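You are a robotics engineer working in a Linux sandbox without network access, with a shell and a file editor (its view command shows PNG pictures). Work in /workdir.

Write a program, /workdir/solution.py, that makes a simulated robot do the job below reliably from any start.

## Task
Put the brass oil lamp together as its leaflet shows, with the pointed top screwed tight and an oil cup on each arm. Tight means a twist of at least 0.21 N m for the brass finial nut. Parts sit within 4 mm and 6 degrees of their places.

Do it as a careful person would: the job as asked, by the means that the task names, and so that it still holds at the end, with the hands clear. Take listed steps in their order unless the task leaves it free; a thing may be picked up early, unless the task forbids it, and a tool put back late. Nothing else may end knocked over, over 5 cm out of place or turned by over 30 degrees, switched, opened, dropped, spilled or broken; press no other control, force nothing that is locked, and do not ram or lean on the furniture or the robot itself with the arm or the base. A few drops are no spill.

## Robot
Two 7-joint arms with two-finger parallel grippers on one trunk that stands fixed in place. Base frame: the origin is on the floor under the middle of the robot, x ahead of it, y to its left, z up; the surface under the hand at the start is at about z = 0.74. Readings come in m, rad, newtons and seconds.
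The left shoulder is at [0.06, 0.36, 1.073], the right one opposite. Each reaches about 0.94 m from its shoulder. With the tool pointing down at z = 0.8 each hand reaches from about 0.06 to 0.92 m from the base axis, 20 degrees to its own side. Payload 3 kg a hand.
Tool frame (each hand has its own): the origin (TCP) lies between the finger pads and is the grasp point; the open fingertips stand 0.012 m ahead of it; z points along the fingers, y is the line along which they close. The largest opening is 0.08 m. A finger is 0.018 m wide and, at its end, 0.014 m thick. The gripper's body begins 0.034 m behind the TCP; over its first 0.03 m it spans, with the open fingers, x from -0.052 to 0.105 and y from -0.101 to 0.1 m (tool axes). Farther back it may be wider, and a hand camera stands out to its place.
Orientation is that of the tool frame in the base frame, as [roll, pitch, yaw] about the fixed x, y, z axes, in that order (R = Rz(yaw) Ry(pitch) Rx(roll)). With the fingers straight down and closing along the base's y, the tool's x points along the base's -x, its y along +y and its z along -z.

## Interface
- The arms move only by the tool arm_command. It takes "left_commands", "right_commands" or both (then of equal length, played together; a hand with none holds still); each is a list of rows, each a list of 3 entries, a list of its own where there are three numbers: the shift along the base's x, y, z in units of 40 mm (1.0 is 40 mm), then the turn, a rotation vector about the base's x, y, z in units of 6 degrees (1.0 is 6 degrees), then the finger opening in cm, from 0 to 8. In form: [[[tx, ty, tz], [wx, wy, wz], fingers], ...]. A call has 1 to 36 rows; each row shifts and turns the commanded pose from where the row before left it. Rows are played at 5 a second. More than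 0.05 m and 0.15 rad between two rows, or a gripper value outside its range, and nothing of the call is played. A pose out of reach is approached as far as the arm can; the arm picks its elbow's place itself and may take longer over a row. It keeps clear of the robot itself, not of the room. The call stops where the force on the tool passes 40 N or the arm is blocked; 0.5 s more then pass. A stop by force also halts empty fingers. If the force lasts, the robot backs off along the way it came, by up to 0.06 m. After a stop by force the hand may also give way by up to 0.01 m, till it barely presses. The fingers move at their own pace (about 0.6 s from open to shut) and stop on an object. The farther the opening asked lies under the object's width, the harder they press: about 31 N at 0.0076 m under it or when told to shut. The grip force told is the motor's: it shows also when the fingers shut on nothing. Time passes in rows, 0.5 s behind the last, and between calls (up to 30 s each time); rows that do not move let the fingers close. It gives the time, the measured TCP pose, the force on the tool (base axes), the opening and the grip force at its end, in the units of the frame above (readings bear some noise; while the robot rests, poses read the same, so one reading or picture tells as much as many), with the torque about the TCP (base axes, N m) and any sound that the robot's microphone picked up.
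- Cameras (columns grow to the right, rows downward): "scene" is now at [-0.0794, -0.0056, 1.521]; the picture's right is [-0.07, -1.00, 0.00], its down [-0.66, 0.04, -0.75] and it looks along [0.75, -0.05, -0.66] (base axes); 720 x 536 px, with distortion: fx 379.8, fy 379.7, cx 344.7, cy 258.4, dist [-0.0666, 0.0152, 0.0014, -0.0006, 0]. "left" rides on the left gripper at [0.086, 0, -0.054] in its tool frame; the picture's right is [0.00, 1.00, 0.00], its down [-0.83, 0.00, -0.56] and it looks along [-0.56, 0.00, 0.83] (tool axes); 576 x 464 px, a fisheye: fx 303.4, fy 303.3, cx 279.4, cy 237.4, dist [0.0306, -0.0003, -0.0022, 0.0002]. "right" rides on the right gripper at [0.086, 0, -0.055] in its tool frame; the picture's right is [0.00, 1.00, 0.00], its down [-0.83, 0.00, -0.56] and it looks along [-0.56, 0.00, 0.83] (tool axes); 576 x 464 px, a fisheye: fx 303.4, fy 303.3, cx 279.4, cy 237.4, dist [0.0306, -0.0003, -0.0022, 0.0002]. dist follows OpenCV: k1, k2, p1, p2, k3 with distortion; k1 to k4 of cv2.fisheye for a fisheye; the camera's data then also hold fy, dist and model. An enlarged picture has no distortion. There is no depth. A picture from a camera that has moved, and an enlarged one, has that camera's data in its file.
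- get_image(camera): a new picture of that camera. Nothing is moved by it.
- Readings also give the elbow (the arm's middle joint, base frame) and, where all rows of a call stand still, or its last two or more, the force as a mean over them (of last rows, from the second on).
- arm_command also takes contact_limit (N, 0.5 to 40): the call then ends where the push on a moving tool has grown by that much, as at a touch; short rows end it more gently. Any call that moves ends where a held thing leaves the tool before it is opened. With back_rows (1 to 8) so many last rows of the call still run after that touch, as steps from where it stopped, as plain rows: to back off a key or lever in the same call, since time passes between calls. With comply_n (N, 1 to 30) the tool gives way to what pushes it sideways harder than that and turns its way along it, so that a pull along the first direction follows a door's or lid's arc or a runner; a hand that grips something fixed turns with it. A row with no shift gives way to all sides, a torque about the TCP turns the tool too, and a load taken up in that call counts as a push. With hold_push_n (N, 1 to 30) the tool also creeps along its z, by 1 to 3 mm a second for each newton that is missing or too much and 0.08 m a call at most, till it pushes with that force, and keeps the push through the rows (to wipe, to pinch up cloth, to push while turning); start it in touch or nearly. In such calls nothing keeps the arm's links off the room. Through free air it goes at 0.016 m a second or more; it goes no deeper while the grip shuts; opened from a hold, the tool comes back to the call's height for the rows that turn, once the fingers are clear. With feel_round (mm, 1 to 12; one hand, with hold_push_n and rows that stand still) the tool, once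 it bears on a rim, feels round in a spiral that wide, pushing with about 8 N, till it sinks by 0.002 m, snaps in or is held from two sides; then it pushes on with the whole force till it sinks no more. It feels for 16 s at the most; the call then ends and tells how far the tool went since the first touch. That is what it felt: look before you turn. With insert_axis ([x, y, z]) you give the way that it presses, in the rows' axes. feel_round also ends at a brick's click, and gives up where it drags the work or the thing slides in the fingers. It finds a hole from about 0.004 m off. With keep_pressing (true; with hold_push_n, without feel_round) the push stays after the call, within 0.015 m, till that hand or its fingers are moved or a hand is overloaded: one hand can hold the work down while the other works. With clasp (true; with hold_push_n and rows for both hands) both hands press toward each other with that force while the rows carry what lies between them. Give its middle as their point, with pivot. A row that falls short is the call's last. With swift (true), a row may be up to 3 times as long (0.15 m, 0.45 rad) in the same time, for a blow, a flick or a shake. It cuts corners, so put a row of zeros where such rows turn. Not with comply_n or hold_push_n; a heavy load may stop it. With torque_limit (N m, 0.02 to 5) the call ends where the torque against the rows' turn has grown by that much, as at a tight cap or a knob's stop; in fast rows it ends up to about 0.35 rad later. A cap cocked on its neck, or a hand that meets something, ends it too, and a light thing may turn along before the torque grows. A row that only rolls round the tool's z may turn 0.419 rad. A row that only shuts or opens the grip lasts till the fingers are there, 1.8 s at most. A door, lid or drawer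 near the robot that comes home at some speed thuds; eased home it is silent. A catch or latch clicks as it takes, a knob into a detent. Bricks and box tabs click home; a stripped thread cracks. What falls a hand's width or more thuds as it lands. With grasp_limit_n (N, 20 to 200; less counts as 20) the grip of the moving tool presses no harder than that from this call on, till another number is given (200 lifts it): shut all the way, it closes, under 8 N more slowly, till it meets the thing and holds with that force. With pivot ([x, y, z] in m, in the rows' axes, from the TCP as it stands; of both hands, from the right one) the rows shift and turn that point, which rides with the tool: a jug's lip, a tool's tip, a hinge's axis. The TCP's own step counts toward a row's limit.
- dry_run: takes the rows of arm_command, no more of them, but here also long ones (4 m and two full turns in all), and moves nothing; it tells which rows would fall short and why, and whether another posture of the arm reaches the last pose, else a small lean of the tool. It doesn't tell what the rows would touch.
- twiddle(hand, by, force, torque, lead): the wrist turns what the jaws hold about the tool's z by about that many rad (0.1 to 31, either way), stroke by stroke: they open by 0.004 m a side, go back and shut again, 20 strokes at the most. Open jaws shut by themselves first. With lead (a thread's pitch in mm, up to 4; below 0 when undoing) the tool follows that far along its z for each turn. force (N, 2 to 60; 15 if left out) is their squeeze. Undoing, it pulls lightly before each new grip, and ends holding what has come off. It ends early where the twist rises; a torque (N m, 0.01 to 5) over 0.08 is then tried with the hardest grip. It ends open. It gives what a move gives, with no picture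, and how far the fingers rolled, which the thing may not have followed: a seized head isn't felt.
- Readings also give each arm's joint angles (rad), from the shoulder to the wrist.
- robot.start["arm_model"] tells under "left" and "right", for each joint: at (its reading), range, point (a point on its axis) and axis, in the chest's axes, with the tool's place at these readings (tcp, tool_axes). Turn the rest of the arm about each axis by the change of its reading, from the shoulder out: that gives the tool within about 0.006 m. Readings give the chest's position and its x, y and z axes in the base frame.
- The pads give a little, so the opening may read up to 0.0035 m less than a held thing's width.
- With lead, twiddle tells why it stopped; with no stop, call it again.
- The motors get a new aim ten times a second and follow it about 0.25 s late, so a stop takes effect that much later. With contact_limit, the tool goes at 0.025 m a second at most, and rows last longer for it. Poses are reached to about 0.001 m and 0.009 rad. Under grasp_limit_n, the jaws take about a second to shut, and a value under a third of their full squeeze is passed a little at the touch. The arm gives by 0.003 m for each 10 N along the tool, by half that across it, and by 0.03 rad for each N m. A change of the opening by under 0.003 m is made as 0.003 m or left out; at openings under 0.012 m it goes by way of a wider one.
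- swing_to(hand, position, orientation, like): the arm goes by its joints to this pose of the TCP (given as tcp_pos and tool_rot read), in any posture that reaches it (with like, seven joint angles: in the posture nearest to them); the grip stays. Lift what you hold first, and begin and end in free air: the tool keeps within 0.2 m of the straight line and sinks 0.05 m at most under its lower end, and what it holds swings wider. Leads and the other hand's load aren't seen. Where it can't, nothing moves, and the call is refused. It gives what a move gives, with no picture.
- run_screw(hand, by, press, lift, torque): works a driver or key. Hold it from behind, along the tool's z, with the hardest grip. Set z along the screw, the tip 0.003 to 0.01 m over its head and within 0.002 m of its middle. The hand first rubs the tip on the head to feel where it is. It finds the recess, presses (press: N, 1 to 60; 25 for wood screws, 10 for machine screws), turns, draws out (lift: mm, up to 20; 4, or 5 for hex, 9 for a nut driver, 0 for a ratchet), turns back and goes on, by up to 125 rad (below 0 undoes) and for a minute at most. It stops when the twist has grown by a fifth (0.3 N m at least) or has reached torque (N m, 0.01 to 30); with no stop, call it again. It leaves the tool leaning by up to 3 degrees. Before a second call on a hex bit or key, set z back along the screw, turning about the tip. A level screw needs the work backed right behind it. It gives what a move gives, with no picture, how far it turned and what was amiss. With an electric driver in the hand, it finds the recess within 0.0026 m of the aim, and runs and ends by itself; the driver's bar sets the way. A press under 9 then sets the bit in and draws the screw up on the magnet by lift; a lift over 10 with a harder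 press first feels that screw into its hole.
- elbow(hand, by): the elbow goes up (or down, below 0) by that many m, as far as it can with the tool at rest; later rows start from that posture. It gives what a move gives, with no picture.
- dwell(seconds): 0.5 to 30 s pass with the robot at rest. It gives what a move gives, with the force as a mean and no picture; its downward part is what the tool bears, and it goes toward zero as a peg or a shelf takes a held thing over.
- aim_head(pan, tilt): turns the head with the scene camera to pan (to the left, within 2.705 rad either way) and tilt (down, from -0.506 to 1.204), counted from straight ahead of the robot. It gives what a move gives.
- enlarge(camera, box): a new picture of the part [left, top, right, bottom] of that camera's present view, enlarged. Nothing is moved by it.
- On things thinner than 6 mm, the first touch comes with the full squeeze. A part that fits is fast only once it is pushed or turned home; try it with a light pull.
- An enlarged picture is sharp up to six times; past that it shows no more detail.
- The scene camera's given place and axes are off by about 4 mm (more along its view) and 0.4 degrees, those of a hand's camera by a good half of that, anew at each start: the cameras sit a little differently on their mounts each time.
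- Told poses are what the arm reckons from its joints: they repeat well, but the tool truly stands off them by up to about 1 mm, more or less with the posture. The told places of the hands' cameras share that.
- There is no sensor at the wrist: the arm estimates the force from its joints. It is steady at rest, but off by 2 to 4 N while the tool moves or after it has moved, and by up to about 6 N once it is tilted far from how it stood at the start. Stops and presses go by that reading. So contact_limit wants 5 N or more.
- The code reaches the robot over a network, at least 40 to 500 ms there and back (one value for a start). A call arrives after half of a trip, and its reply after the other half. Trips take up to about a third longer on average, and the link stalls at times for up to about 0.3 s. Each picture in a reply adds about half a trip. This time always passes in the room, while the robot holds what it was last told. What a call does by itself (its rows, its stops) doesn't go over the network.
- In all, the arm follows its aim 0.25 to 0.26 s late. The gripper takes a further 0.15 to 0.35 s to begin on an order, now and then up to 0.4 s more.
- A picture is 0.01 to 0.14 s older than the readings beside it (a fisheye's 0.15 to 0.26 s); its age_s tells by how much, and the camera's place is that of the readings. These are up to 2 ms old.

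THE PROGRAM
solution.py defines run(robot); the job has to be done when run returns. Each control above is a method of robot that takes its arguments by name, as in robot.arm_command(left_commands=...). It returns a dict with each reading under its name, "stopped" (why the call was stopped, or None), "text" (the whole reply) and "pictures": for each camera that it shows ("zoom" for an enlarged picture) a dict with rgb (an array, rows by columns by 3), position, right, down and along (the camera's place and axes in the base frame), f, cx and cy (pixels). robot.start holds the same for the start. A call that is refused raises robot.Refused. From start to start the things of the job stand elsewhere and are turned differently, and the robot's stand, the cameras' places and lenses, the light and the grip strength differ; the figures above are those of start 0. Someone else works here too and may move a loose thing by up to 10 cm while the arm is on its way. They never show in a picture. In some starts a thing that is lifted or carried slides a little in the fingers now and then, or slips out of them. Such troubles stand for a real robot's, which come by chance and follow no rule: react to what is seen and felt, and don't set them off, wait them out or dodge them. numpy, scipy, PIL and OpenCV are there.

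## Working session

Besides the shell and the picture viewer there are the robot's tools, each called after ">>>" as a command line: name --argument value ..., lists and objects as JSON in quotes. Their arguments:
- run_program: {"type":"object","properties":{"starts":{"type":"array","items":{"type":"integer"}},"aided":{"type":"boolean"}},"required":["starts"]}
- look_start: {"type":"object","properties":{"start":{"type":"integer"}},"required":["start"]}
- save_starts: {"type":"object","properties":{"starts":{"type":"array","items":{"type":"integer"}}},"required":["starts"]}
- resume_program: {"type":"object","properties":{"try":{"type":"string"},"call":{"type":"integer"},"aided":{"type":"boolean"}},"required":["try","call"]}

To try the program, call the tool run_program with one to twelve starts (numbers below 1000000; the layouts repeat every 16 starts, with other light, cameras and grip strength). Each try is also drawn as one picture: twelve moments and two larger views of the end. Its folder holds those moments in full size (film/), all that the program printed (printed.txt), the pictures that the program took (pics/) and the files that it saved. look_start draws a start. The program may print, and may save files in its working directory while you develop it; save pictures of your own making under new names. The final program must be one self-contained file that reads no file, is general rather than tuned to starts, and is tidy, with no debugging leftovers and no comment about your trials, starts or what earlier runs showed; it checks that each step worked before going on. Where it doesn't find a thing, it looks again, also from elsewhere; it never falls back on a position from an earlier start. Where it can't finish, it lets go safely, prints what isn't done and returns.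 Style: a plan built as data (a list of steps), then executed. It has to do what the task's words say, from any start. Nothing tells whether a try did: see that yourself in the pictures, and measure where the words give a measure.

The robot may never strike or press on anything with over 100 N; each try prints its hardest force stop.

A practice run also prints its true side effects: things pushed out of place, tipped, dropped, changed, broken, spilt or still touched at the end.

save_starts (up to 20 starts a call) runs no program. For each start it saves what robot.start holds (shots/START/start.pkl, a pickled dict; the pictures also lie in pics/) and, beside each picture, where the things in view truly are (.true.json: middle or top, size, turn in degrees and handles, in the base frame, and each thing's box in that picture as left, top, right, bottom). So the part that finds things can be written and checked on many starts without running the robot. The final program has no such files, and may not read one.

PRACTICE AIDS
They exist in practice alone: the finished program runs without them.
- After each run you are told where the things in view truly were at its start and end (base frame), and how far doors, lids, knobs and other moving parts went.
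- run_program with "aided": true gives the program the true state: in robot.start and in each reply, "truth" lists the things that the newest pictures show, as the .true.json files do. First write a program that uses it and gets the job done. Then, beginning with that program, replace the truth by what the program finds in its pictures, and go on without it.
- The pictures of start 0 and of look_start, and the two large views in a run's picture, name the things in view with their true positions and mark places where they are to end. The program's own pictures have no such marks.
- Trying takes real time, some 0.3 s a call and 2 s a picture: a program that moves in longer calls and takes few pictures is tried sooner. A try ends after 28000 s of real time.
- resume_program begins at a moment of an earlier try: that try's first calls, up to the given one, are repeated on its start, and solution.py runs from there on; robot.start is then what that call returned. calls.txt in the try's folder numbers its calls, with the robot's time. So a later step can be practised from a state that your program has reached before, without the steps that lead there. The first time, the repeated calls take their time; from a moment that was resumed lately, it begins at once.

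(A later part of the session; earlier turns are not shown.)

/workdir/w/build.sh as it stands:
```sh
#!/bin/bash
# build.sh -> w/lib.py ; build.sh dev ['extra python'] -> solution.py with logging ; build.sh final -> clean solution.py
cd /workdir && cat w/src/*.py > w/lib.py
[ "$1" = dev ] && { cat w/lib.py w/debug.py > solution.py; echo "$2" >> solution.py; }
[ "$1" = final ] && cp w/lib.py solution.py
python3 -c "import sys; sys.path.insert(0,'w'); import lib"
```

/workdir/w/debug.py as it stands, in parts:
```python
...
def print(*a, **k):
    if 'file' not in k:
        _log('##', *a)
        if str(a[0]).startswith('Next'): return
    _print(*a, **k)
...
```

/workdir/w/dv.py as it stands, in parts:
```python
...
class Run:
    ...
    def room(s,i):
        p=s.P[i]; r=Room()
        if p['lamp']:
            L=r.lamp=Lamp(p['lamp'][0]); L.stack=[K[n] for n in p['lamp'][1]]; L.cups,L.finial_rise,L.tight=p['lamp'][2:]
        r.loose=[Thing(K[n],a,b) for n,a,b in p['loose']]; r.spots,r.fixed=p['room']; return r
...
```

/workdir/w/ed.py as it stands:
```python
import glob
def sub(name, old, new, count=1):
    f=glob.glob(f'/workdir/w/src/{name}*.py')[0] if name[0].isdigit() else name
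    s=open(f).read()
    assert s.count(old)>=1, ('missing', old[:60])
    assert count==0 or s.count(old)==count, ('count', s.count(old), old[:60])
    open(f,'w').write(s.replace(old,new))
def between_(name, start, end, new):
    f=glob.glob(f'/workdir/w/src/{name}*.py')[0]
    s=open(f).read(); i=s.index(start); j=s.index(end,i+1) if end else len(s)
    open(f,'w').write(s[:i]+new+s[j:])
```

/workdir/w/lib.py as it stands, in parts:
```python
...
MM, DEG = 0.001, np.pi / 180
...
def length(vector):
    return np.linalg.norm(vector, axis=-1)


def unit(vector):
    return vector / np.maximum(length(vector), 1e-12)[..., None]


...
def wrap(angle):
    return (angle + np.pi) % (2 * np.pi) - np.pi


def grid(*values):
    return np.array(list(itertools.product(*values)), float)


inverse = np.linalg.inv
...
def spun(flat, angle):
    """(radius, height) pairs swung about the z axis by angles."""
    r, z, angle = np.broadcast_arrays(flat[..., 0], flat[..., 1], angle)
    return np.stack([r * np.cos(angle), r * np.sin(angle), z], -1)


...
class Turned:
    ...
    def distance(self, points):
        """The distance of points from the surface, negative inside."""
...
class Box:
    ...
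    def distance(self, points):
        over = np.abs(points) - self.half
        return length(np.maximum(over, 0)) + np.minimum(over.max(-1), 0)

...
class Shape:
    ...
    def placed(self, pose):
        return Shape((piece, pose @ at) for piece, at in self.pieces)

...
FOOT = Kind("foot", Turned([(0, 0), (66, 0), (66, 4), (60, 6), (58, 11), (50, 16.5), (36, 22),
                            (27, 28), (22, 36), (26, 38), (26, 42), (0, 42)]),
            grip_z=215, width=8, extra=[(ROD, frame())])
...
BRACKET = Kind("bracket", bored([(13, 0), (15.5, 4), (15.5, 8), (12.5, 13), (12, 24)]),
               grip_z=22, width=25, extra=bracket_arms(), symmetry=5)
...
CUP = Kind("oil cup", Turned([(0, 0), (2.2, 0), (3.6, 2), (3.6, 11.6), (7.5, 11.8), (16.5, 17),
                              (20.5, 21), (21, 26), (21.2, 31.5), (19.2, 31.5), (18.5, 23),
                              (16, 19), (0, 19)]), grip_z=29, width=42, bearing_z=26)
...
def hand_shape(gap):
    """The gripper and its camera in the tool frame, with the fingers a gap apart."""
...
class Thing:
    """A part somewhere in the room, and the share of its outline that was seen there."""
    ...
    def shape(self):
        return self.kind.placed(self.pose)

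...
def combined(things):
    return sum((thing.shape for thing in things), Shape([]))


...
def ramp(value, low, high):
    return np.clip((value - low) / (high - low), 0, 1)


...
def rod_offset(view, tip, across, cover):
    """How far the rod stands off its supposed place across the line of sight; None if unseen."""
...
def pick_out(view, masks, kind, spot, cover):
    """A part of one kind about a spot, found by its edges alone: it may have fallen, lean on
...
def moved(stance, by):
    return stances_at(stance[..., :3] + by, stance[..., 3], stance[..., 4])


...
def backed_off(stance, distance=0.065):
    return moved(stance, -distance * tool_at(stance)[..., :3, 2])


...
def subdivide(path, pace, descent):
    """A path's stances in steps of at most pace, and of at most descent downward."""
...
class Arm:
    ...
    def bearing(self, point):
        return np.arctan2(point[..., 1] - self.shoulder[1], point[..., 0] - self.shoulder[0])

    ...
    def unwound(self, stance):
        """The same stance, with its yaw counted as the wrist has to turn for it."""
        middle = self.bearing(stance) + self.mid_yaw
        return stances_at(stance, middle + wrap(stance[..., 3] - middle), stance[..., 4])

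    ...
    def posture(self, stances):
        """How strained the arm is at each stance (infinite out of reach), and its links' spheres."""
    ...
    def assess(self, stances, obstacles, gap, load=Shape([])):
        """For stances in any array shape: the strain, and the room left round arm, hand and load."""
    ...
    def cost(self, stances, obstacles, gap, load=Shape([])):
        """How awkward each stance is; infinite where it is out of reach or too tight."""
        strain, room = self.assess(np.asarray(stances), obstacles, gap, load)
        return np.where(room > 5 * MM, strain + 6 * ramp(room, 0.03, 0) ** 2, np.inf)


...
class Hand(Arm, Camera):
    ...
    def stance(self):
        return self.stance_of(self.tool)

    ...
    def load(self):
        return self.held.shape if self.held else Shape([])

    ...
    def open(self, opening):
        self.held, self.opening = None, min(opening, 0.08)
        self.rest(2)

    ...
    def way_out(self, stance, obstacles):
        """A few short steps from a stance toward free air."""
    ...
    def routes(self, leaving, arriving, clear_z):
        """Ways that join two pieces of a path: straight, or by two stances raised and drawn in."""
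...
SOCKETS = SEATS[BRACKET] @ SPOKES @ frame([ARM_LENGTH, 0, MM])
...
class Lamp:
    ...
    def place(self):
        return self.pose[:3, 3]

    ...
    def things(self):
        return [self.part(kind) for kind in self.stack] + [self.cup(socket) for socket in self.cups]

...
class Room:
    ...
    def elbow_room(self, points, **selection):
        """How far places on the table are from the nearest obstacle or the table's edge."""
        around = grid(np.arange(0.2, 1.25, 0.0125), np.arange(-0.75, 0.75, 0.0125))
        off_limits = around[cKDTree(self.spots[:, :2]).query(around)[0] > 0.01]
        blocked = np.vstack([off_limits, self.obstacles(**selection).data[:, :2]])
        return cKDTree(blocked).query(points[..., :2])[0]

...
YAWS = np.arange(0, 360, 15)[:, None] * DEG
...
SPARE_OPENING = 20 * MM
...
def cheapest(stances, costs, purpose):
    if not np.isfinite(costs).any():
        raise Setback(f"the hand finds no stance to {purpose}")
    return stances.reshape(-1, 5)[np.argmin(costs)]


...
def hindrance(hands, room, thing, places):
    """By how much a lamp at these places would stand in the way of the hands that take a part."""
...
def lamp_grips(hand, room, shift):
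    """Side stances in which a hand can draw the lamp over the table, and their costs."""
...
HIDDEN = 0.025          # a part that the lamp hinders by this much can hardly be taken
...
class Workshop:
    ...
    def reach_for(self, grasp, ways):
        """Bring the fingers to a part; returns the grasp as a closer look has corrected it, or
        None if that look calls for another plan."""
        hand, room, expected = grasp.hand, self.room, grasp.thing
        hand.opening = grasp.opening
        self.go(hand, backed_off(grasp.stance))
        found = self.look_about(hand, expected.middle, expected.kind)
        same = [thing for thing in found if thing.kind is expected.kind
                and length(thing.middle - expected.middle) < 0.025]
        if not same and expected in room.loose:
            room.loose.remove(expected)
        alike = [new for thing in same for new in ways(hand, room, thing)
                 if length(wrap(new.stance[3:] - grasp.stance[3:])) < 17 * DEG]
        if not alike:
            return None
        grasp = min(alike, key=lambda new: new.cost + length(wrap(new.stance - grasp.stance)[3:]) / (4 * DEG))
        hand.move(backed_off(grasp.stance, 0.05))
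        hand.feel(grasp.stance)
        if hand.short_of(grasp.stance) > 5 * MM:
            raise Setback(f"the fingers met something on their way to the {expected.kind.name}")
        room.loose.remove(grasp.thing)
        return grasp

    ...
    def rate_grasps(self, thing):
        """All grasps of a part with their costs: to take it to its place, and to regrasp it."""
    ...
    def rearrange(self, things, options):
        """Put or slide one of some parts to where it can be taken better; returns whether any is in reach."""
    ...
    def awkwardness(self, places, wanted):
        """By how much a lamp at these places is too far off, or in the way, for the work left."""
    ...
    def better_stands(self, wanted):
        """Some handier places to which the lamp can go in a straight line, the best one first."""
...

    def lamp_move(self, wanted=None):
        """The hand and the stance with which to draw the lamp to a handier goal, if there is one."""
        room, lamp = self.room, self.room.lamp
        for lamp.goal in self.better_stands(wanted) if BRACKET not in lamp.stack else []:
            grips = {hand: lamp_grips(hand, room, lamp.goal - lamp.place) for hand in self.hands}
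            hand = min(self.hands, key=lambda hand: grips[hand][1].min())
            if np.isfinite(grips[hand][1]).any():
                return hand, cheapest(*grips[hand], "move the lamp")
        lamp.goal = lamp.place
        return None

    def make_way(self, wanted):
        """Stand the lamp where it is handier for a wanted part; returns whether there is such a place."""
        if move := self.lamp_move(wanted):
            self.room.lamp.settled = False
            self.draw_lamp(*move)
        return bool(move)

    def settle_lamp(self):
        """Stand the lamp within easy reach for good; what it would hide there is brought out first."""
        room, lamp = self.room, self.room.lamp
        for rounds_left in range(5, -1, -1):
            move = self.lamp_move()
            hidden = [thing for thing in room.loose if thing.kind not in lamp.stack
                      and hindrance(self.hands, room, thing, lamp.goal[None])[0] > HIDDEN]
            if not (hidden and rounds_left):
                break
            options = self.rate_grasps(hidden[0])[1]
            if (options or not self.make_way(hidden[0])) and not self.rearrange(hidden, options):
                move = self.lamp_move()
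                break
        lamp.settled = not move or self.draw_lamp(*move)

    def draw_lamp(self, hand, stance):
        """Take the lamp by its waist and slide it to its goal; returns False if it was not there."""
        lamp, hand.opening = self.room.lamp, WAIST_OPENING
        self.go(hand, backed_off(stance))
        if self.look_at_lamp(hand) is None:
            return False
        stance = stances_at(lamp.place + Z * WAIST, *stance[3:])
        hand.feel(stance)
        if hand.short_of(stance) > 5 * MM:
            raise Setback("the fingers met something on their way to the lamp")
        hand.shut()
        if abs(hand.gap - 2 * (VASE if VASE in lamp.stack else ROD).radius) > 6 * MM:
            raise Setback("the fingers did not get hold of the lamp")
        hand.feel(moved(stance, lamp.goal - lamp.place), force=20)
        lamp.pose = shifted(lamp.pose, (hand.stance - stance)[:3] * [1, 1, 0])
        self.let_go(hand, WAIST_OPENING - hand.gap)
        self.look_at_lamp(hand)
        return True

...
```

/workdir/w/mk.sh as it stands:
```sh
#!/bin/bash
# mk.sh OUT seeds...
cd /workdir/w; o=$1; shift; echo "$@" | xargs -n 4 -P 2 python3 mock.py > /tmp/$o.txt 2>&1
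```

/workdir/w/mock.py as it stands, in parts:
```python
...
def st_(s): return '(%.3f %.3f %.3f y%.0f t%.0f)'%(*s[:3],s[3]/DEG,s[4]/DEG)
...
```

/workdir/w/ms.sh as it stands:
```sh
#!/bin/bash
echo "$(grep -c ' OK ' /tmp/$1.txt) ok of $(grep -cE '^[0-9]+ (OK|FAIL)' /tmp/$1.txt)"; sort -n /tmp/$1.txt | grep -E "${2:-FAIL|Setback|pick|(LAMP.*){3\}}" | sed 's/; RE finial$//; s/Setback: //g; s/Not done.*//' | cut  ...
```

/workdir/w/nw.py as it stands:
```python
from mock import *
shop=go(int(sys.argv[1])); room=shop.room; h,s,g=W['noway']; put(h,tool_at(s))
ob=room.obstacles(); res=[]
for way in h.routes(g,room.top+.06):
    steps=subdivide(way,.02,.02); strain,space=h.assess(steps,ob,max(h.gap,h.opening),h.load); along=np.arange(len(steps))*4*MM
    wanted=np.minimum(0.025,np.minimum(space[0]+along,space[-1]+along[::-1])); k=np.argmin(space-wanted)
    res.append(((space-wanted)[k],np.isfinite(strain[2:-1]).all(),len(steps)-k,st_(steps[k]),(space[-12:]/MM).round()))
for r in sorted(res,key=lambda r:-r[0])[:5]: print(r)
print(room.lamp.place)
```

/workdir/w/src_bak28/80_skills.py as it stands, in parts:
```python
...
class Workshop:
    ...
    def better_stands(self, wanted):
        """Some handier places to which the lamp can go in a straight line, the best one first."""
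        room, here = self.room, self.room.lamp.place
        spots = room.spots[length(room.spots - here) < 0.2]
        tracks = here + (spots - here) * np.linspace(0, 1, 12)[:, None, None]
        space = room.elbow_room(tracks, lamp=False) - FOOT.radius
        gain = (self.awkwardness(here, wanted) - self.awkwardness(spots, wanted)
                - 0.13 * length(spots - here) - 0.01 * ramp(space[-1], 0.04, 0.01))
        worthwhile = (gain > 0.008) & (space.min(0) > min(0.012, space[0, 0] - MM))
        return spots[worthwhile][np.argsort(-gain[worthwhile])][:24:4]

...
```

```bash
cd /workdir/w; cat >> nw.py <<'EOF'
print([k.name for k in room.lamp.stack],h.gap,[st_(x) for x in h.way_out(s,ob)],h.assess(np.array(h.way_out(s,ob)),ob,h.gap))
for way in h.routes(h.way_out(s,ob),[h.unwound(g)],room.top+.06)[:46:5]:
    steps=subdivide(way,.02,.02); strain,space=h.assess(steps,ob,max(h.gap,h.opening),h.load); print((space[:14]/MM).round(),np.flatnonzero(np.isinf(strain)))
EOF
sed -i 's/h.routes(g,/h.routes([h.stance],[h.unwound(g)],/; s/space\[-12:\]/space[:8]/' nw.py; python3 nw.py 76 | cut -c1-330 & (MV=0 DR=0.12 V=1 python3 mock.py 108 | grep -A2 -m2 'pick dish'); wait
```

```text
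76 FAIL 15s NOWAY (.688 .014 .866 y-15 t54) (.360 .560 1.080 y30 t0); Setback: the left hand has no free way.; NOWAY (.688 .014 .866 y-15 t54) (.360 .560 1.080 y30 t0); Setback: the left hand has no free way.; NOWAY (.688 .014 .866 y-15 t54) (.360 .560 1.080 y30 t0); Setback: the left hand has no free way.; NOWAY (.688 .014 .866
(np.float64(0.009264028146919616), np.False_, np.int64(35), '(0.688 0.014 0.866 y-15 t54)', array([34., 40., 40., 40., 40., 40., 40., 40.]))
(np.float64(0.009264028146919616), np.False_, np.int64(44), '(0.688 0.014 0.866 y-15 t54)', array([34., 40., 40., 40., 40., 40., 40., 40.]))
(np.float64(0.009264028146919616), np.False_, np.int64(36), '(0.688 0.014 0.866 y-15 t54)', array([34., 40., 40., 40., 40., 40., 40., 40.]))
(np.float64(0.009264028146919616), np.False_, np.int64(38), '(0.688 0.014 0.866 y-15 t54)', array([34., 40., 40., 40., 40., 40., 40., 40.]))
(np.float64(0.009264028146919616), np.False_, np.int64(35), '(0.688 0.014 0.866 y-15 t54)', array([34., 40., 40., 40., 40., 40., 40., 40.]))
[0.73867598 0.00082628 0.74      ]
['foot', 'bell collar', 'drip dish'] 0.08 ['(0.688 0.014 0.866 y-15 t54)', '(0.688 0.014 0.886 y-15 t54)', '(0.688 0.014 0.886 y-15 t54)', '(0.688 0.014 0.886 y-15 t54)', '(0.688 0.014 0.886 y-15 t54)'] (array([1.57628517, 1.54454376, 1.54454376, 1.54454376, 1.54454376]), array([0.03426403, 0.04      , 0.04      , 0.04      , 0.
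[34. 40. 40. 40. 40. 40. 40. 40. 40. 40. 40. 40. 40. 40.] [3 4 5 6 7 8 9]
[34. 40. 40. 40. 40. 40. 40. 40. 40. 40. 40. 40. 40. 40.] [ 4  5  6  7  8  9 10 11 12]
[34. 40. 40. 40. 40. 40. 40. 40. 40. 40. 40. 40. 40. 40.] [ 4  5  6  7  8  9 10 11 12 13 14 15 16]
[34. 40. 40. 40. 40. 40. 40. 40. 40. 40. 40. 40. 40. 40.] [ 3  4  5  6  7  8  9 10 11 12 13 14 15 16 17 18 19 20 21 22 23 24 25 26
 27 28 29 30 31 32]
[34. 40. 40. 40. 40. 40. 40. 40. 40. 40. 40. 40. 40. 40.] [ 4  5  6  7  8  9 10 11 12]
[34. 40. 40. 40. 40. 40. 40. 40. 40. 40. 40. 40. 40. 40.] [ 4  5  6  7  8  9 10 11 12 13 14 15 16]
[34. 40. 40. 40. 40. 40. 40. 40. 40. 40. 40. 40. 40. 40.] [ 3  4  5  6  7  8  9 10 11 12 13 14 15 16 17 18 19 20 21 22 23 24 25 26
 27 28 29 30 31 32]
[34. 40. 40. 40. 40. 40. 40. 40. 40. 40. 40. 40. 40. 40.] [ 4  5  6  7  8  9 10 11 12]
[34. 40. 40. 40. 40. 40. 40. 40. 40. 40. 40. 40. 40. 40.] [ 4  5  6  7  8  9 10 11 12 13 14 15 16]
[34. 40. 40. 40. 40. 40. 40. 40. 40. 40. 40. 40. 40. 40.] [ 3  4  5  6  7  8  9 10 11 12 13 14 15 16 17 18 19 20 21 22 23 24 25 26
 27 28 29 30]
pick dish l (.819 .172 .759 y300 t32) c1
DROP dish [.9 .05] z1.0 r.17
Setback: .
--
pick dish l (.853 .066 .761 y310 t34) c3
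PINCH dish
Setback: the hand finds no stance to slide the drip dish fre
```

```bash
cd /workdir/w && cat > e.py <<'EOF'
from ed import *
between_('50','    def way_out(','    def routes(','''    def way_out(self, stance, obstacles):
        """A few short steps from a stance toward free air and an easier posture."""
        way, options = [stance], grid([0, -1, 1], [0, -1, 1], [0, 1], [0], [0, -1, 1])
        for _ in range(4):
            steps = way[-1] + np.c_[0.02 * unit(options[:, :3]), 6 * DEG * options[:, 3:]]
            strain, space = self.assess(steps, obstacles, max(self.gap, self.opening), self.load)
            way.append(steps[np.argmin(strain + np.abs(steps[:, 4]) + 0.02 * length(options) - space / MM)])
        return way

''')
EOF
python3 e.py && ./build.sh && MV=0.1 ./mk.sh m5 76 $(seq 1100 1182); ./ms.sh m5
```

```text
Still running in the background as job /tmp/bash_jobs.1000/5aa68cea308a (pid 2060).
```

```bash
cd /workdir/w && sed -n '1,/^def detect/p' src/30_vision.py
```

```text
# ------------------------------------------------------------------ pictures

TABLE_COLOUR = np.array([0.55, 0.70, 1.0])


def sample(image, pixels):
    """An image's values on a two-dimensional array of pixels, zero outside it."""
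    return cv2.remap(image, np.float32(pixels), None, cv2.INTER_LINEAR)


class View:
    """A picture with its camera. The camera's axes are right, down and along the view."""

    def __init__(self, rgb, camera, focal, centre, model=None, dist=None):
        self.rgb, self.camera = np.asarray(rgb, np.float32), camera
        self.focal, self.centre = np.array(focal, float), np.array(centre, float)
        self.model, self.dist = model, dist
        self.cover = Shape([])      # the hand that bears the camera

    @classmethod
    def of(cls, picture):
        axes = rot(rotvec(np.c_[picture["right"], picture["down"], picture["along"]]))
        return cls(picture["rgb"], frame(picture["position"], axes),
                   (picture["f"], picture.get("fy", picture["f"])), (picture["cx"], picture["cy"]),
                   picture.get("model"), picture.get("dist"))

    @property
    def eye(self):
        return self.camera[:3, 3]

    @property
    def size(self):
        return np.array(self.rgb.shape[1::-1])

    def project(self, points):
        local = (points - self.eye) @ self.camera[:3, :3]
        flat, depth = local[..., :2], local[..., 2:]
        if self.model == "fisheye":
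            angle = np.arctan2(length(flat)[..., None], depth)
            flat = unit(flat) * angle * np.polyval([*self.dist[3::-1], 1], angle ** 2)
        else:
            flat = flat / np.maximum(depth, 1e-3)
            if self.dist is not None:
                square = np.sum(flat ** 2, -1, keepdims=True)
                k1, k2, p1, p2 = self.dist[:4]
                skew = 2 * (flat @ [p2, p1])[..., None]
                flat = flat * (1 + k1 * square + k2 * square ** 2 + skew) + square * [p2, p1]
        return flat * self.focal + self.centre

    def ground(self, z):
        """For each pixel, about where its ray meets a level plane."""
        flat = (np.stack(np.meshgrid(*map(np.arange, self.size)), -1) - self.centre) / self.focal
        radius = length(flat)[..., None]
        if self.dist is not None:
            radius = radius / (1 + self.dist[0] * radius ** 2 + self.dist[1] * radius ** 4)
        angle = radius if self.model == "fisheye" else np.arctan(radius)
        rays = np.dstack([unit(flat) * np.sin(angle), np.cos(angle)]) @ self.camera[:3, :3].T
        return self.eye + rays * (z - self.eye[2]) / np.minimum(rays[..., 2:], -1e-3)

    def shows(self, pixels):
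        return np.all((pixels > 3) & (pixels < self.size - 4), -1)

    def pixel_size(self, point):
        """About how many metres a pixel spans at a point."""
        return length(point - self.eye) / self.focal[0]

    def table_top(self, masks):
        """The mask of the table with all that stands on it."""
        table = cv2.morphologyEx(np.uint8(masks["table"] > 0.5), cv2.MORPH_OPEN, np.ones((5, 5)))
        patches, _ = cv2.findContours(table, cv2.RETR_EXTERNAL, cv2.CHAIN_APPROX_SIMPLE)
        top = np.zeros_like(table)
        if patches:
            cv2.fillConvexPoly(top, cv2.convexHull(max(patches, key=cv2.contourArea)), 1)
        return top > 0

    def silhouette(self, shape, margin=5 * MM):
        """The mask of a placed shape."""
        mask = np.zeros(self.rgb.shape[:2], np.uint8)
        points = shape.surface
        for (column, row), pixel in zip(self.project(points), self.pixel_size(points)):
            if abs(column) + abs(row) < 1e4:
                cv2.circle(mask, (round(column), round(row)), round(margin / pixel), 1, -1)
        return mask > 0

    def table_colour(self):
        """The table's colour in this picture, or None if too little of the table is seen."""
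        spots = grid(np.arange(0.56, 0.9, 0.01), np.arange(-0.4, 0.3, 0.01), [TABLE_Z])
        colours = sample(self.rgb, self.project(spots[None]))[0]
        colours = colours[colours.min(1) > 12]
        if len(colours) < 300:
            return None
        blueness = colours[:, 2] / colours[:, 0]
        return np.median(colours[blueness >= np.median(blueness)], 0)

    def balance(self, table_colour):
        """Take out the colour cast and the exposure, judging by the table."""
        self.rgb = cv2.GaussianBlur(self.rgb * np.float32(TABLE_COLOUR / table_colour), (0, 0), 0.6)
        return self


def tints(rgb):
    """Yellowness and redness of balanced colours."""
    red, green, blue = np.moveaxis(rgb, -1, 0)
    return (green - blue) / (green + blue + 0.1), (red - green) / (red + green + 0.1)


def ramp(value, low, high):
    return np.clip((value - low) / (high - low), 0, 1)


def mount_error(view, tool, gap):
    """How far a hand's camera sits off its told place, by the seams of the dark finger pads."""
    corner = np.array([10.2, 8.8, -5.6]) * MM + Y * gap / 2
    seam = corner + np.vstack([spread(Z * 14 * MM, MM), spread(X * -15 * MM, MM)])
    grey = cv2.GaussianBlur(view.rgb.sum(2), (0, 0), 1)

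    def brightness(points, errors):
        both_fingers = np.vstack([points, points * [1, -1, 1]])
        pixels = view.project(carry(tool, both_fingers - errors[:, None]))
        return sample(grey, pixels)

    best = np.zeros(3)
    for step in (1.4 * MM, 0.3 * MM, 0.06 * MM):
        errors, across = best + grid(*[np.arange(-7, 8)] * 3) * step, Y * max(step, 0.4 * MM)
        contrast = brightness(seam + across, errors) - brightness(seam - across, errors)
        best = errors[np.sqrt(np.maximum(contrast, 0)).mean(1).argmax()]
    return best


# ------------------------------------------------------------------ fitting shapes to pictures

def visible_edges(view, shape, cover, spacing):
    """A shape's edge points in sight, their outward directions in the picture, and which of
    them lie on its outline."""
    rows = []
    for piece, at in shape.pieces:
        if piece.metal != "steel":
            edges = piece.edges(carry(inverse(at), view.eye), spacing)
            rows.append(np.c_[carry(at, edges[:, :3]), edges[:, 3:6] @ at[:3, :3].T,
                              edges[:, 6:9] @ at[:3, :3].T, edges[:, 9]])
    rows = np.vstack(rows)
    rows = rows[view.shows(view.project(rows[:, :3]))]
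    rows = rows[~(shape + cover + view.cover).blocks(rows[:, :3] + 0.3 * MM * rows[:, 6:9], view.eye)]
    points, tangents, normals = rows[:, :3], rows[:, 3:6], rows[:, 6:9]
    pixels = view.project(points)
    outward = unit(view.project(points + 0.1 * MM * tangents) - pixels)[:, ::-1] * [1, -1]
    outward[np.sum(outward * (view.project(points + 0.1 * MM * normals) - pixels), 1) < 0] *= -1
    behind = view.eye + 10 * (points + 1.5 * MM * normals - view.eye)
    return points, outward, (rows[:, 9] > 0) & ~(shape + cover).blocks(behind, view.eye)


def find_edges(view, pixels, outward, outline, reach):
    """For each pixel, how far outward the likeliest edge lies within reach, and how clear it is."""
    steps = np.arange(-np.ceil(reach) - 3, np.ceil(reach) + 3.1, 0.5)
    lines = pixels[:, None] + steps[:, None] * outward[:, None]
    along = (outward[:, ::-1] * [1, -1])[:, None]
    colours = sum(sample(view.rgb, lines + k * along) for k in (-1.5, 0, 1.5)) / 3
    change = (colours[:, 7:-3] - colours[:, 3:-7]) / (colours.mean((1, 2), keepdims=True) + 0.1)
    warmth = sum(tints(colours))
    metal_ends = ramp(warmth[:, :-10] - warmth[:, 10:], 0.03, 0.2) * ramp(warmth[:, :-10], -0.05, 0.1)
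    strength = np.hypot(change.mean(2), 2 * (change[..., 0] - change[..., 2]))
    strength *= np.where(outline[:, None], metal_ends, 1)
    steps, rows = steps[5:-5], np.arange(len(pixels))
    left, middle, right = strength[:, :-2], strength[:, 1:-1], strength[:, 2:]
    peaks = np.where((middle >= left) & (middle >= right), middle, 0)
    best = np.argmax(np.sqrt(peaks) * np.exp(-0.5 * (steps[1:-1] / reach) ** 2), 1)
    fraction = ((right - left) / np.maximum(2 * middle - left - right, 1e-6))[rows, best]
    return steps[1:-1][best] + 0.25 * np.clip(fraction, -1, 1), ramp(peaks[rows, best], 0.08, 0.3)


def fit(view, shape, pose, slack, cover=Shape([]), axes=None, reach=5 * MM, creases=0):
    """Move a shape until its edges meet those of the picture; returns its pose and its support.

    slack tells how far it may well be off: in mm along, then in degrees about the given axes.
    creases is the weight of inner edges; at 1 all edges count alike, whatever their colours.
    """
    axes = frame(pose[:3, 3]) if axes is None else axes
    slack = np.array(slack, float) * np.repeat([MM, DEG], 3)
    pixel = view.pixel_size(pose[:3, 3])

    def motion(amounts):
        return axes @ frame(amounts[:3] * slack[:3], rot(amounts[3:] * slack[3:])) @ inverse(axes)

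    amounts = np.zeros(6)
    for turn, share in enumerate((1, 1, 0.7, 0.5, 0.35, 0.25, 0.2, 0.2)):
        if turn % 3 == 0:
            points, outward, outline = visible_edges(view, shape.placed(motion(amounts) @ pose),
                                                     cover, min(5 * pixel, 3 * MM))
            points = carry(inverse(motion(amounts)), points)
            if outline.sum() < 10:
                return pose, 0.0
        pixels = view.project(carry(motion(amounts), points))
        span = max(2.5, share * reach / pixel)
        offsets, clarity = find_edges(view, pixels, outward, outline & (creases < 1), span)
        slopes = np.stack([np.sum((view.project(carry(motion(amounts + nudge), points)) - pixels)
                                  * outward, 1) / 0.01 for nudge in 0.01 * np.eye(6)], 1)
        trust = np.where(outline, 1, max(creases, 0.35 * (1 - share)))
        step = np.zeros(6)
        for scale in (span, span / 2, span / 3):
            weights = 0.25 * trust * clarity / (1 + ((offsets - slopes @ step) / scale) ** 2) ** 2
            step = np.linalg.solve(slopes.T * weights @ slopes + np.eye(6),
                                   slopes.T * weights @ offsets - amounts)
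        amounts += step
    agreement = clarity * np.exp(-0.5 * (offsets / max(1.0, 0.6 * MM / pixel)) ** 2)
    return motion(amounts) @ pose, np.average(agreement, weights=trust)


def rod_offset(view, tip, across, cover):
    """How far the rod stands off its supposed place across the line of sight; None if unseen."""
    axis = tip - spread(Z * 0.09, 2 * MM, 2)
    for side in (-1, 1):
        flank = axis + side * 1.5 * ROD.radius * across
        axis = axis[view.shows(view.project(flank)) & ~(cover + view.cover).blocks(flank, view.eye)]
    if len(axis) < 8:
        return None
    offsets = np.arange(-110, 111) * 0.1 * MM
    colours = sample(view.rgb, view.project(axis[:, None] + offsets[:, None] * across))
    change = length(colours[:, 8:] - colours[:, :-8]) / (colours.mean((1, 2))[:, None] + 0.1)
    edge, width = np.sqrt(change).mean(0), round(2 * ROD.radius / (0.1 * MM))
    best = np.argmax(edge[width:] * edge[:-width])
    offset, contrast = offsets[best + 4 + width // 2], np.sqrt(edge[best] * edge[best + width])
    return offset if contrast > 1.3 * np.median(edge) and abs(offset) < 2.4 * MM else None


# ------------------------------------------------------------------ finding things on the table

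def materials(view):
    """For each pixel, how much it looks like brass, copper, any metal or wood, and the table."""
    yellowness, redness = tints(view.rgb)
    warm = ramp(yellowness + redness, -0.05, 0.08) * ramp(view.rgb.sum(2), 0.2, 0.4)
    return {"brass": warm * ramp(yellowness - redness, 0.03, 0.09),
            "copper": warm * ramp(redness - yellowness, -0.02, 0.03),
            "warm": ramp(yellowness + redness, 0.08, 0.2),
            "table": ramp(yellowness + redness, -0.16, -0.22) * ramp(view.rgb.sum(2), 0.5, 0.9)}


def within_work_area(points):
    return (points[..., 0] > 0.25) & (length(points[..., :2]) < 1.16) & (np.abs(points[..., 1]) < 0.7)


def slide_into_place(view, mask, shape, pose, radius):
    """The pose and quality of the best match to a mask of a shape slid about on the table."""
    points, outward, outline = visible_edges(view, shape.placed(pose), Shape([]), 4 * MM)
    if outline.sum() < 10:
        return pose, 0.0
    steps = np.arange(-radius, radius, 3 * MM)
    shifts = grid(steps, steps, [0])
    pixels = view.project(points[outline] + shifts[:, None])
    margin = outward[outline] * max(1.5, 2.5 * MM / view.pixel_size(pose[:3, 3]))
    quality = np.mean(sample(mask, pixels - margin) * (1 - sample(mask, pixels + margin)), 1)
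    return shifted(pose, shifts[quality.argmax()]), quality.max()


def likeness(view, masks, kind, pose, cover):
    """How well a part's metal and shading (bright on top, dark in the bore) show in the picture."""
    skin = kind.body.skin
    points, normals = carry(pose, skin[:, :3]), skin[:, 3:] @ pose[:3, :3].T
    facing = np.maximum(np.sum(normals * unit(view.eye - points), 1), 0)
    seen = (facing > 0) & view.shows(view.project(points))
    seen[seen] = ~(kind.placed(pose) + cover + view.cover).blocks((points + 0.3 * MM * normals)[seen],
                                                                  view.eye)
    if facing[seen].sum() < 0.25 * facing.sum():
        return 0.0
    in_bore = (length(skin[:, :2]) < 5 * MM) & (np.sum(skin[:, :2] * skin[:, 3:5], 1) < 0)
    shade = np.where(in_bore, 0, 0.55 + 0.45 * normals[:, 2] ** 3)[seen]
    pixels = view.project(points[seen])[None]
    scatter = np.cov(shade, sample(view.rgb, pixels)[0, :, :2].mean(1), aweights=facing[seen])
    correlation = scatter[0, 1] / np.sqrt(scatter[0, 0] * scatter[1, 1] + 1e-9)
    filled = np.average(sample(masks[kind.metal], pixels)[0], weights=facing[seen])
    return np.sqrt(filled * ramp(correlation, -0.3, 0.75))


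def fit_resting(view, guess, cover):
    """The pose and support of a guessed part, fitted to the picture as it rests on the table."""
    lying = abs(guess.pose[2, 2]) < 0.99
    slack = (6, 6, 1.5 if guess.kind is CUP else 0.2 + 0.6 * lying, 0, 0, 12 * (lying or guess.kind.symmetry > 0))
    return fit(view, guess.kind, guess.pose, slack, cover, frame(guess.middle), 3 * MM)


def settle(view, masks, guess, cover):
    """A guessed part fitted to the picture, and rated by its outline and its looks."""
    pose, support = fit_resting(view, guess, cover)
    return Thing(guess.kind, pose, support * likeness(view, masks, guess.kind, pose, cover))


def identify(view, masks, spot, kinds, cover):
    """The part that best explains the metal seen about a spot on the table, if any."""
    def merit(thing):
        return thing.support * (1 if thing.as_laid_out else 0.85)

    things = []
    for first, last in ((0, 1), (1, None)):
        guesses = []
        for kind, rest in ((kind, rest) for kind in kinds for rest in kind.rests[first:last]):
            yaws = (range(0, 72, 9) if kind.symmetry else
                    range(0, 360, 24) if abs(rest[2, 2]) < 0.99 else [0])
            matches = [slide_into_place(view, masks[kind.metal], kind, pose, 0.016 + kind.radius / 4)
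                       for pose in frame(spot, about(Z, np.array(yaws) * DEG)) @ rest]
            guesses += sorted((Thing(kind, *match) for match in matches), key=merit)[-2:]
        things += [settle(view, masks, guess, cover) for guess in sorted(guesses, key=merit)[-6:]
                   if guess.support > 0.4]
        if any(thing.support > 0.68 for thing in things):
            break
    return max((thing for thing in things if thing.support > 0.42), key=merit, default=None)


def find_again(view, masks, thing):
    """A known part fitted to the picture near where it was, by its outline alone; or None."""
    guess, quality = slide_into_place(view, masks[thing.kind.metal], thing.kind, thing.pose, 0.024)
    pose, support = fit_resting(view, Thing(thing.kind, guess), Shape([]))
    return Thing(thing.kind, pose, quality * support) if quality > 0.55 and support > (0.5 if quality < 0.75 else 0.38) else None


def pick_out(view, masks, kind, spot, cover):
    """A part of one kind about a spot, found by its edges alone: it may have fallen, lean on
    something or mirror the table."""
    pixel, ray = view.pixel_size(spot), (view.eye - spot) / (view.eye - spot)[2]
    steps = np.arange(-0.024, 0.025, 1.5 * MM)
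    shifts, guesses, things = grid(steps, steps, [0]), [], []
    for rest, rise in itertools.product(kind.rests, (0, 7 * MM, 14 * MM)):
        yaws = np.arange(0, 72 if kind.symmetry else 360 if abs(rest[2, 2]) < 0.99 else 1, 9) * DEG
        for pose in frame([*spot[:2], TABLE_Z + rise], about(Z, yaws)) @ rest:
            points, outward, _ = visible_edges(view, kind.placed(pose), cover, 3 * MM)
            if len(points) > 20:
                pixels, margin = view.project(points + shifts[:, None]), outward * max(MM / pixel, 1.2)
                inner, outer = sample(view.rgb, pixels - margin), sample(view.rgb, pixels + margin)
                quality = ramp(length(outer - inner) / (length(outer + inner) + 0.3), 0.03, 0.15).mean(1)
                guesses.append(Thing(kind, shifted(pose, shifts[quality.argmax()]), quality.max()))

    def clearance(thing):
        return thing.shape.surface[:, 2].min() - TABLE_Z

    def merit(thing):
        return thing.support - 0.1 * (clearance(thing) > 4 * MM)

    for guess in sorted(guesses, key=merit)[-8:]:
        thing = Thing(kind, *fit(view, kind, guess.pose, (4, 4, 2, 8, 8, 8), cover,
                                 frame(guess.middle), 3 * MM, creases=1))
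        if thing.support > 0.62 and likeness(view, masks, kind, thing.pose, cover) > 0.6:
            thing.pose = shifted(thing.pose, ray * max(-2 * MM - clearance(thing), 0))
            things.append(thing)
    return max(things, key=merit, default=None)


def detect(view, known, area, wanted):
```

```bash
cd /workdir/w && awk 'length>105 {print FILENAME":"FNR": "$0}' src/*.py | sed 's/src\///'; awk 'length>100' src/*.py | wc -l; cat src/*.py > /tmp/all.py; python3 - <<'EOF'
import ast,re,collections
s=open('/tmp/all.py').read(); t=ast.parse(s); c=collections.Counter(re.findall(r'\w+',s))
names=set()
for n in ast.walk(t):
    if isinstance(n,(ast.FunctionDef,ast.ClassDef)): names.add(n.name)
    if isinstance(n,ast.Name) and isinstance(n.ctx,ast.Store): names.add(n.id)
    if isinstance(n,ast.Attribute) and isinstance(n.ctx,ast.Store): names.add(n.attr)
    if isinstance(n,ast.alias): names.add(n.asname or n.name)
print('unused',[n for n in names if c[n]<2])
EOF
```

```text
30_vision.py:276:     slack = (6, 6, 1.5 if guess.kind is CUP else 0.2 + 0.6 * lying, 0, 0, 12 * (lying or guess.kind.symmetry > 0))
30_vision.py:311:     return Thing(thing.kind, pose, quality * support) if quality > 0.55 and support > (0.5 if quality < 0.75 else 0.38) else None
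40_arm.py:65:         self.mid_yaw = (np.arctan2(-self.home_tool[0, 1], self.home_tool[1, 1]) - self.bearing(self.home_tool[:3, 3])
50_hand.py:177:             way.append(steps[np.argmin(strain + np.abs(steps[:, 4]) + 0.02 * length(options) - space / MM)])
60_room.py:135:                     again = pick_out(view, masks, wanted, old.middle, combined(self.built + found)) or again
70_choices.py:52:             if np.isfinite(cost) and fingers.distance(carry(inverse(tool_at(stance)), surface)).min() > -MM]
70_choices.py:106:     outline = np.vstack([hand_shape(options[0].opening).surface * [1, share, 1] for share in (0, 0.5, 1)])
70_choices.py:111:     return [np.min(cdist(places[:, :2], points[:, :2]) - need, 1) for points, need in zip(centres, needed)]
70_choices.py:167:         at_work, withdrawn, coming = hand.cost([seated, backed_off(seated), backed_off(stances[-1], 0.02)],
80_skills.py:112:         grasp = min(alike, key=lambda new: new.cost + length(wrap(new.stance - grasp.stance)[3:]) / (4 * DEG))
80_skills.py:136:         hand.move(raised, cheapest(ends, costs, f"lift the {hand.held.kind.name}"), pace=0.008, slop=0.02)
80_skills.py:165:         shifts = spun(X, hand.bearing(hand.stance) + YAWS[:, 0]) * np.linspace(0.02, 0.09, 6)[:, None, None]
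80_skills.py:168:         costs = hand.cost(tracks, obstacles, hand.gap + SPARE_OPENING, thing.shape.placed(inverse(hand.tool)))
80_skills.py:206:         """Put or slide one of some parts to where it can be taken better; returns whether any is in reach."""
80_skills.py:213:         if pinches and (grasp := self.reach_for(min(pinches, key=lambda pinch: pinch.cost), fingertip_grasps)):
80_skills.py:269:         space, awkwardness = room.elbow_room(tracks, lamp=False) - FOOT.radius, self.awkwardness(spots, wanted)
80_skills.py:270:         gain = awkwardness[0] - awkwardness - 0.13 * length(spots - here) - 0.01 * ramp(space[-1], 0.04, 0.01)
80_skills.py:286:         """Stand the lamp where it is handier for a wanted part; returns whether there is such a place."""
80_skills.py:334:         offset = rod_offset(view, lamp.tip, across, hand.load.placed(hand.tool) + combined(lamp.things[1:]))
80_skills.py:351:         asides = moved(above, np.array([[-0.03, 0.07, 0.012], [-0.03, -0.07, 0.012]]) @ about(Z, above[3]).T)
80_skills.py:481:             socket = min(range(len(SOCKETS)), key=lambda index: length(lamp.cup(index).middle - above[:3]))
62
unused ['__add__', 'run', '__call__']
```

```bash
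cd /workdir/w && cat > e.py <<'EOF'
from ed import *
sub('30','''    slack = (6, 6, 1.5 if guess.kind is CUP else 0.2 + 0.6 * lying, 0, 0, 12 * (lying or guess.kind.symmetry > 0))
''','''    rise = 1.5 if guess.kind is CUP else 0.2 + 0.6 * lying
    slack = (6, 6, rise, 0, 0, 12 * (lying or guess.kind.symmetry > 0))
''')
sub('30','''    return Thing(thing.kind, pose, quality * support) if quality > 0.55 and support > (0.5 if quality < 0.75 else 0.38) else None
''','''    convincing = quality > 0.55 and support > (0.5 if quality < 0.75 else 0.38)
    return Thing(thing.kind, pose, quality * support) if convincing else None
''')
sub('40','''        self.mid_yaw = (np.arctan2(-self.home_tool[0, 1], self.home_tool[1, 1]) - self.bearing(self.home_tool[:3, 3])
''','''        self.mid_yaw = (np.arctan2(-self.home_tool[0, 1], self.home_tool[1, 1])
                        - self.bearing(self.home_tool[:3, 3])
''')
sub('50','''            way.append(steps[np.argmin(strain + np.abs(steps[:, 4]) + 0.02 * length(options) - space / MM)])
''','''            costs = strain + np.abs(steps[:, 4]) + 0.02 * length(options) - space / MM
            way.append(steps[np.argmin(costs)])
''')
sub('60','''                    again = pick_out(view, masks, wanted, old.middle, combined(self.built + found)) or again
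''','''                    cover = combined(self.built + found)
                    again = pick_out(view, masks, wanted, old.middle, cover) or again
''')
sub('70','''            if np.isfinite(cost) and fingers.distance(carry''','''            if np.isfinite(cost)
            and fingers.distance(carry''')
sub('70','''    outline = np.vstack([hand_shape(options[0].opening).surface * [1, share, 1] for share in (0, 0.5, 1)])
''','''    corners = hand_shape(options[0].opening).surface
    outline = np.vstack([corners * [1, share, 1] for share in (0, 0.5, 1)])
''')
sub('70',''' - need, 1) for points, need in''',''' - need, 1)
            for points, need in''')
sub('70','''hand.cost([seated, backed_off(seated), backed_off(stances[-1], 0.02)],
                                               obstacles, kind.width + 0.012)''','''hand.cost(
            [seated, backed_off(seated), backed_off(stances[-1], 0.02)], obstacles, kind.width + 0.012)''')
sub('80','''        alike = [new for thing in same for new in ways(hand, room, thing)
                 if length(wrap(new.stance[3:] - grasp.stance[3:])) < 17 * DEG]
        if not alike:
            return None
        grasp = min(alike, key=lambda new: new.cost + length(wrap(new.stance - grasp.stance)[3:]) / (4 * DEG))
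''','''        alike = [(new.cost + turn / (4 * DEG), new) for thing in same for new in ways(hand, room, thing)
                 if (turn := length(wrap(new.stance[3:] - grasp.stance[3:]))) < 17 * DEG]
        if not alike:
            return None
        grasp = min(alike, key=lambda option: option[0])[1]
''')
sub('80','''        hand.move(raised, cheapest(ends, costs, f"lift the {hand.held.kind.name}"), pace=0.008, slop=0.02)
''','''        end = cheapest(ends, costs, f"lift the {hand.held.kind.name}")
        hand.move(raised, end, pace=0.008, slop=0.02)
''')
sub('80','''        shifts = spun(X, hand.bearing(hand.stance) + YAWS[:, 0]) * np.linspace(0.02, 0.09, 6)[:, None, None]
''','''        ways = spun(X, hand.bearing(hand.stance) + YAWS[:, 0])
        shifts = ways * np.linspace(0.02, 0.09, 6)[:, None, None]
''')
sub('80','''        costs = hand.cost(tracks, obstacles, hand.gap + SPARE_OPENING, thing.shape.placed(inverse(hand.tool)))
''','''        load = thing.shape.placed(inverse(hand.tool))
        costs = hand.cost(tracks, obstacles, hand.gap + SPARE_OPENING, load)
''')
sub('80','"""Put or slide one of some parts to where it can be taken better; returns whether any is in reach."""','"""Put or slide one of some parts to a better place; returns whether any is within reach."""')
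sub('80','''        if pinches and (grasp := self.reach_for(min(pinches, key=lambda pinch: pinch.cost), fingertip_grasps)):
''','''        chosen = min(pinches, key=lambda pinch: pinch.cost, default=None)
        if chosen and (grasp := self.reach_for(chosen, fingertip_grasps)):
''')
sub('80','''        space, awkwardness = room.elbow_room(tracks, lamp=False) - FOOT.radius, self.awkwardness(spots, wanted)
        gain = awkwardness[0] - awkwardness - 0.13 * length(spots - here) - 0.01 * ramp(space[-1], 0.04, 0.01)
''','''        space = room.elbow_room(tracks, lamp=False) - FOOT.radius
        costs = self.awkwardness(spots, wanted) + 0.13 * length(spots - here)
        gain = costs[0] - costs - 0.01 * ramp(space[-1], 0.04, 0.01)
''')
sub('80','"""Stand the lamp where it is handier for a wanted part; returns whether there is such a place."""','"""Draw the lamp out of the way of a wanted part; returns whether there is a better place."""')
sub('80','''        offset = rod_offset(view, lamp.tip, across, hand.load.placed(hand.tool) + combined(lamp.things[1:]))
''','''        cover = hand.load.placed(hand.tool) + combined(lamp.things[1:])
        offset = rod_offset(view, lamp.tip, across, cover)
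''')
sub('80','np.array([[-0.03, 0.07, 0.012], [-0.03, -0.07, 0.012]]) @','grid([-0.03], [0.07, -0.07], [0.012]) @')
sub('80','''min(range(len(SOCKETS)), key=lambda index: length''','''min(range(len(SOCKETS)),
                         key=lambda index: length''')
between_('80','    def settle_lamp(','    def draw_lamp(','''    def bring_out_hidden(self):
        """Tend to a part that the lamp would hide at its goal; returns whether there was any to."""
        room, lamp = self.room, self.room.lamp
        for thing in [thing for thing in room.loose if thing.kind not in lamp.stack
                      and hindrance(self.hands, room, thing, lamp.goal[None])[0] > HIDDEN]:
            options = self.rate_grasps(thing)[1]
            if (not options and self.make_way(thing)) or self.rearrange([thing], options):
                return True
        return False

    def settle_lamp(self):
        """Stand the lamp within easy reach; with the bracket on, it cannot be moved any more."""
        lamp = self.room.lamp
        for rounds_left in range(5, -1, -1):
            move = self.lamp_move()
            lamp.goal = move[-1] if move else lamp.place
            if not (rounds_left and self.bring_out_hidden()):
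                break
        lamp.settled = not move or self.draw_lamp(*move)

''')
between_('80','    def lamp_move(','    def make_way(','''    def lamp_move(self, wanted=None):
        """The hand, its stance and the goal for drawing the lamp to a handier place; or None."""
        room, lamp = self.room, self.room.lamp
        for goal in self.better_stands(wanted) if BRACKET not in lamp.stack else []:
            grips = {hand: lamp_grips(hand, room, goal - lamp.place) for hand in self.hands}
            hand = min(self.hands, key=lambda hand: grips[hand][1].min())
            if np.isfinite(grips[hand][1]).any():
                return hand, cheapest(*grips[hand], "move the lamp"), goal
        return None

''')
sub('80','def draw_lamp(self, hand, stance):','def draw_lamp(self, hand, stance, goal):')
sub('80','slide it to its goal;','slide it to a goal;')
sub('80','moved(stance, lamp.goal - lamp.place)','moved(stance, goal - lamp.place)')
sub('80','"""Tend to a part that the lamp would hide at its goal; returns whether there was any to."""','"""Work at freeing a part that the lamp would hide at its goal; False if there is none."""')
EOF
python3 e.py; ./ms.sh m5
```

```text
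66 ok of 66
1129 OK 37s moved [.84 .19]; LAMP [.71 .09]; the hand finds no stance to put the cup in a socket; RE cup; moved [ .52 -.17]
```

```bash
cd /workdir/w && ./ms.sh m5; ./build.sh && ./mk.sh m6 12 1 9 0 28 7 6 124; ./ms.sh m6 . | cut -c1-150; ./build.sh final && wc ../solution.py && grep -n -i -E 'pickle|open\(.*[rw]b|truth|DEV|debug|start [0-9]' ../solution.py | head; python3 -c "import sys; sys.path.insert(0,'/workdir'); import solution; print(len(solution.PLAN))"; rm -rf ../__pycache__
```

```text
84 ok of 84
1129 OK 37s moved [.84 .19]; LAMP [.71 .09]; the hand finds no stance to put the cup in a socket; RE cup; moved [ .52 -.17]
1175 OK 31s moved [.75 .3 ]; LAMP [.7 .14]; the hand finds no stance to put the cup in a socket; RE cup
1179 OK 28s LAMP [.7 .14]; the hand finds no stance to put the cup in a socket; RE cup
8 ok of 8
0 OK 33s LAMP [.69 .11]
1 OK 58s LAMP [ .83 -.13]; RE stem; LAMP [.69 .01]
6 OK 36s LAMP [ .68 -.03]; PINCH finial
7 OK 34s LAMP [.7 .1]; PINCH finial; PINCH finial
9 OK 50s LAMP [.7 .14]; RE bead
12 OK 65s LAMP [.81 .06]; RE cup; LAMP [ .74 -.09]
28 OK 64s LAMP [.8 .06]; RE cup; LAMP [ .74 -.09]
124 OK 46s RE cup; LAMP [ .74 -.09]
  2124  12067 103110 ../solution.py
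932:    def develop(self, picture):
939:        return self.develop(self.link("get_image", camera=self.name)["pictures"][self.name])
947:    def develop(self, picture):
948:        view = super().develop(picture)
959:        return self.develop(self.link("enlarge", camera=self.name, box=box)["pictures"]["zoom"])
973:        self.first_view = self.develop(start["pictures"][side])
996:    def develop(self, picture):
997:        view = super().develop(picture)
16
```

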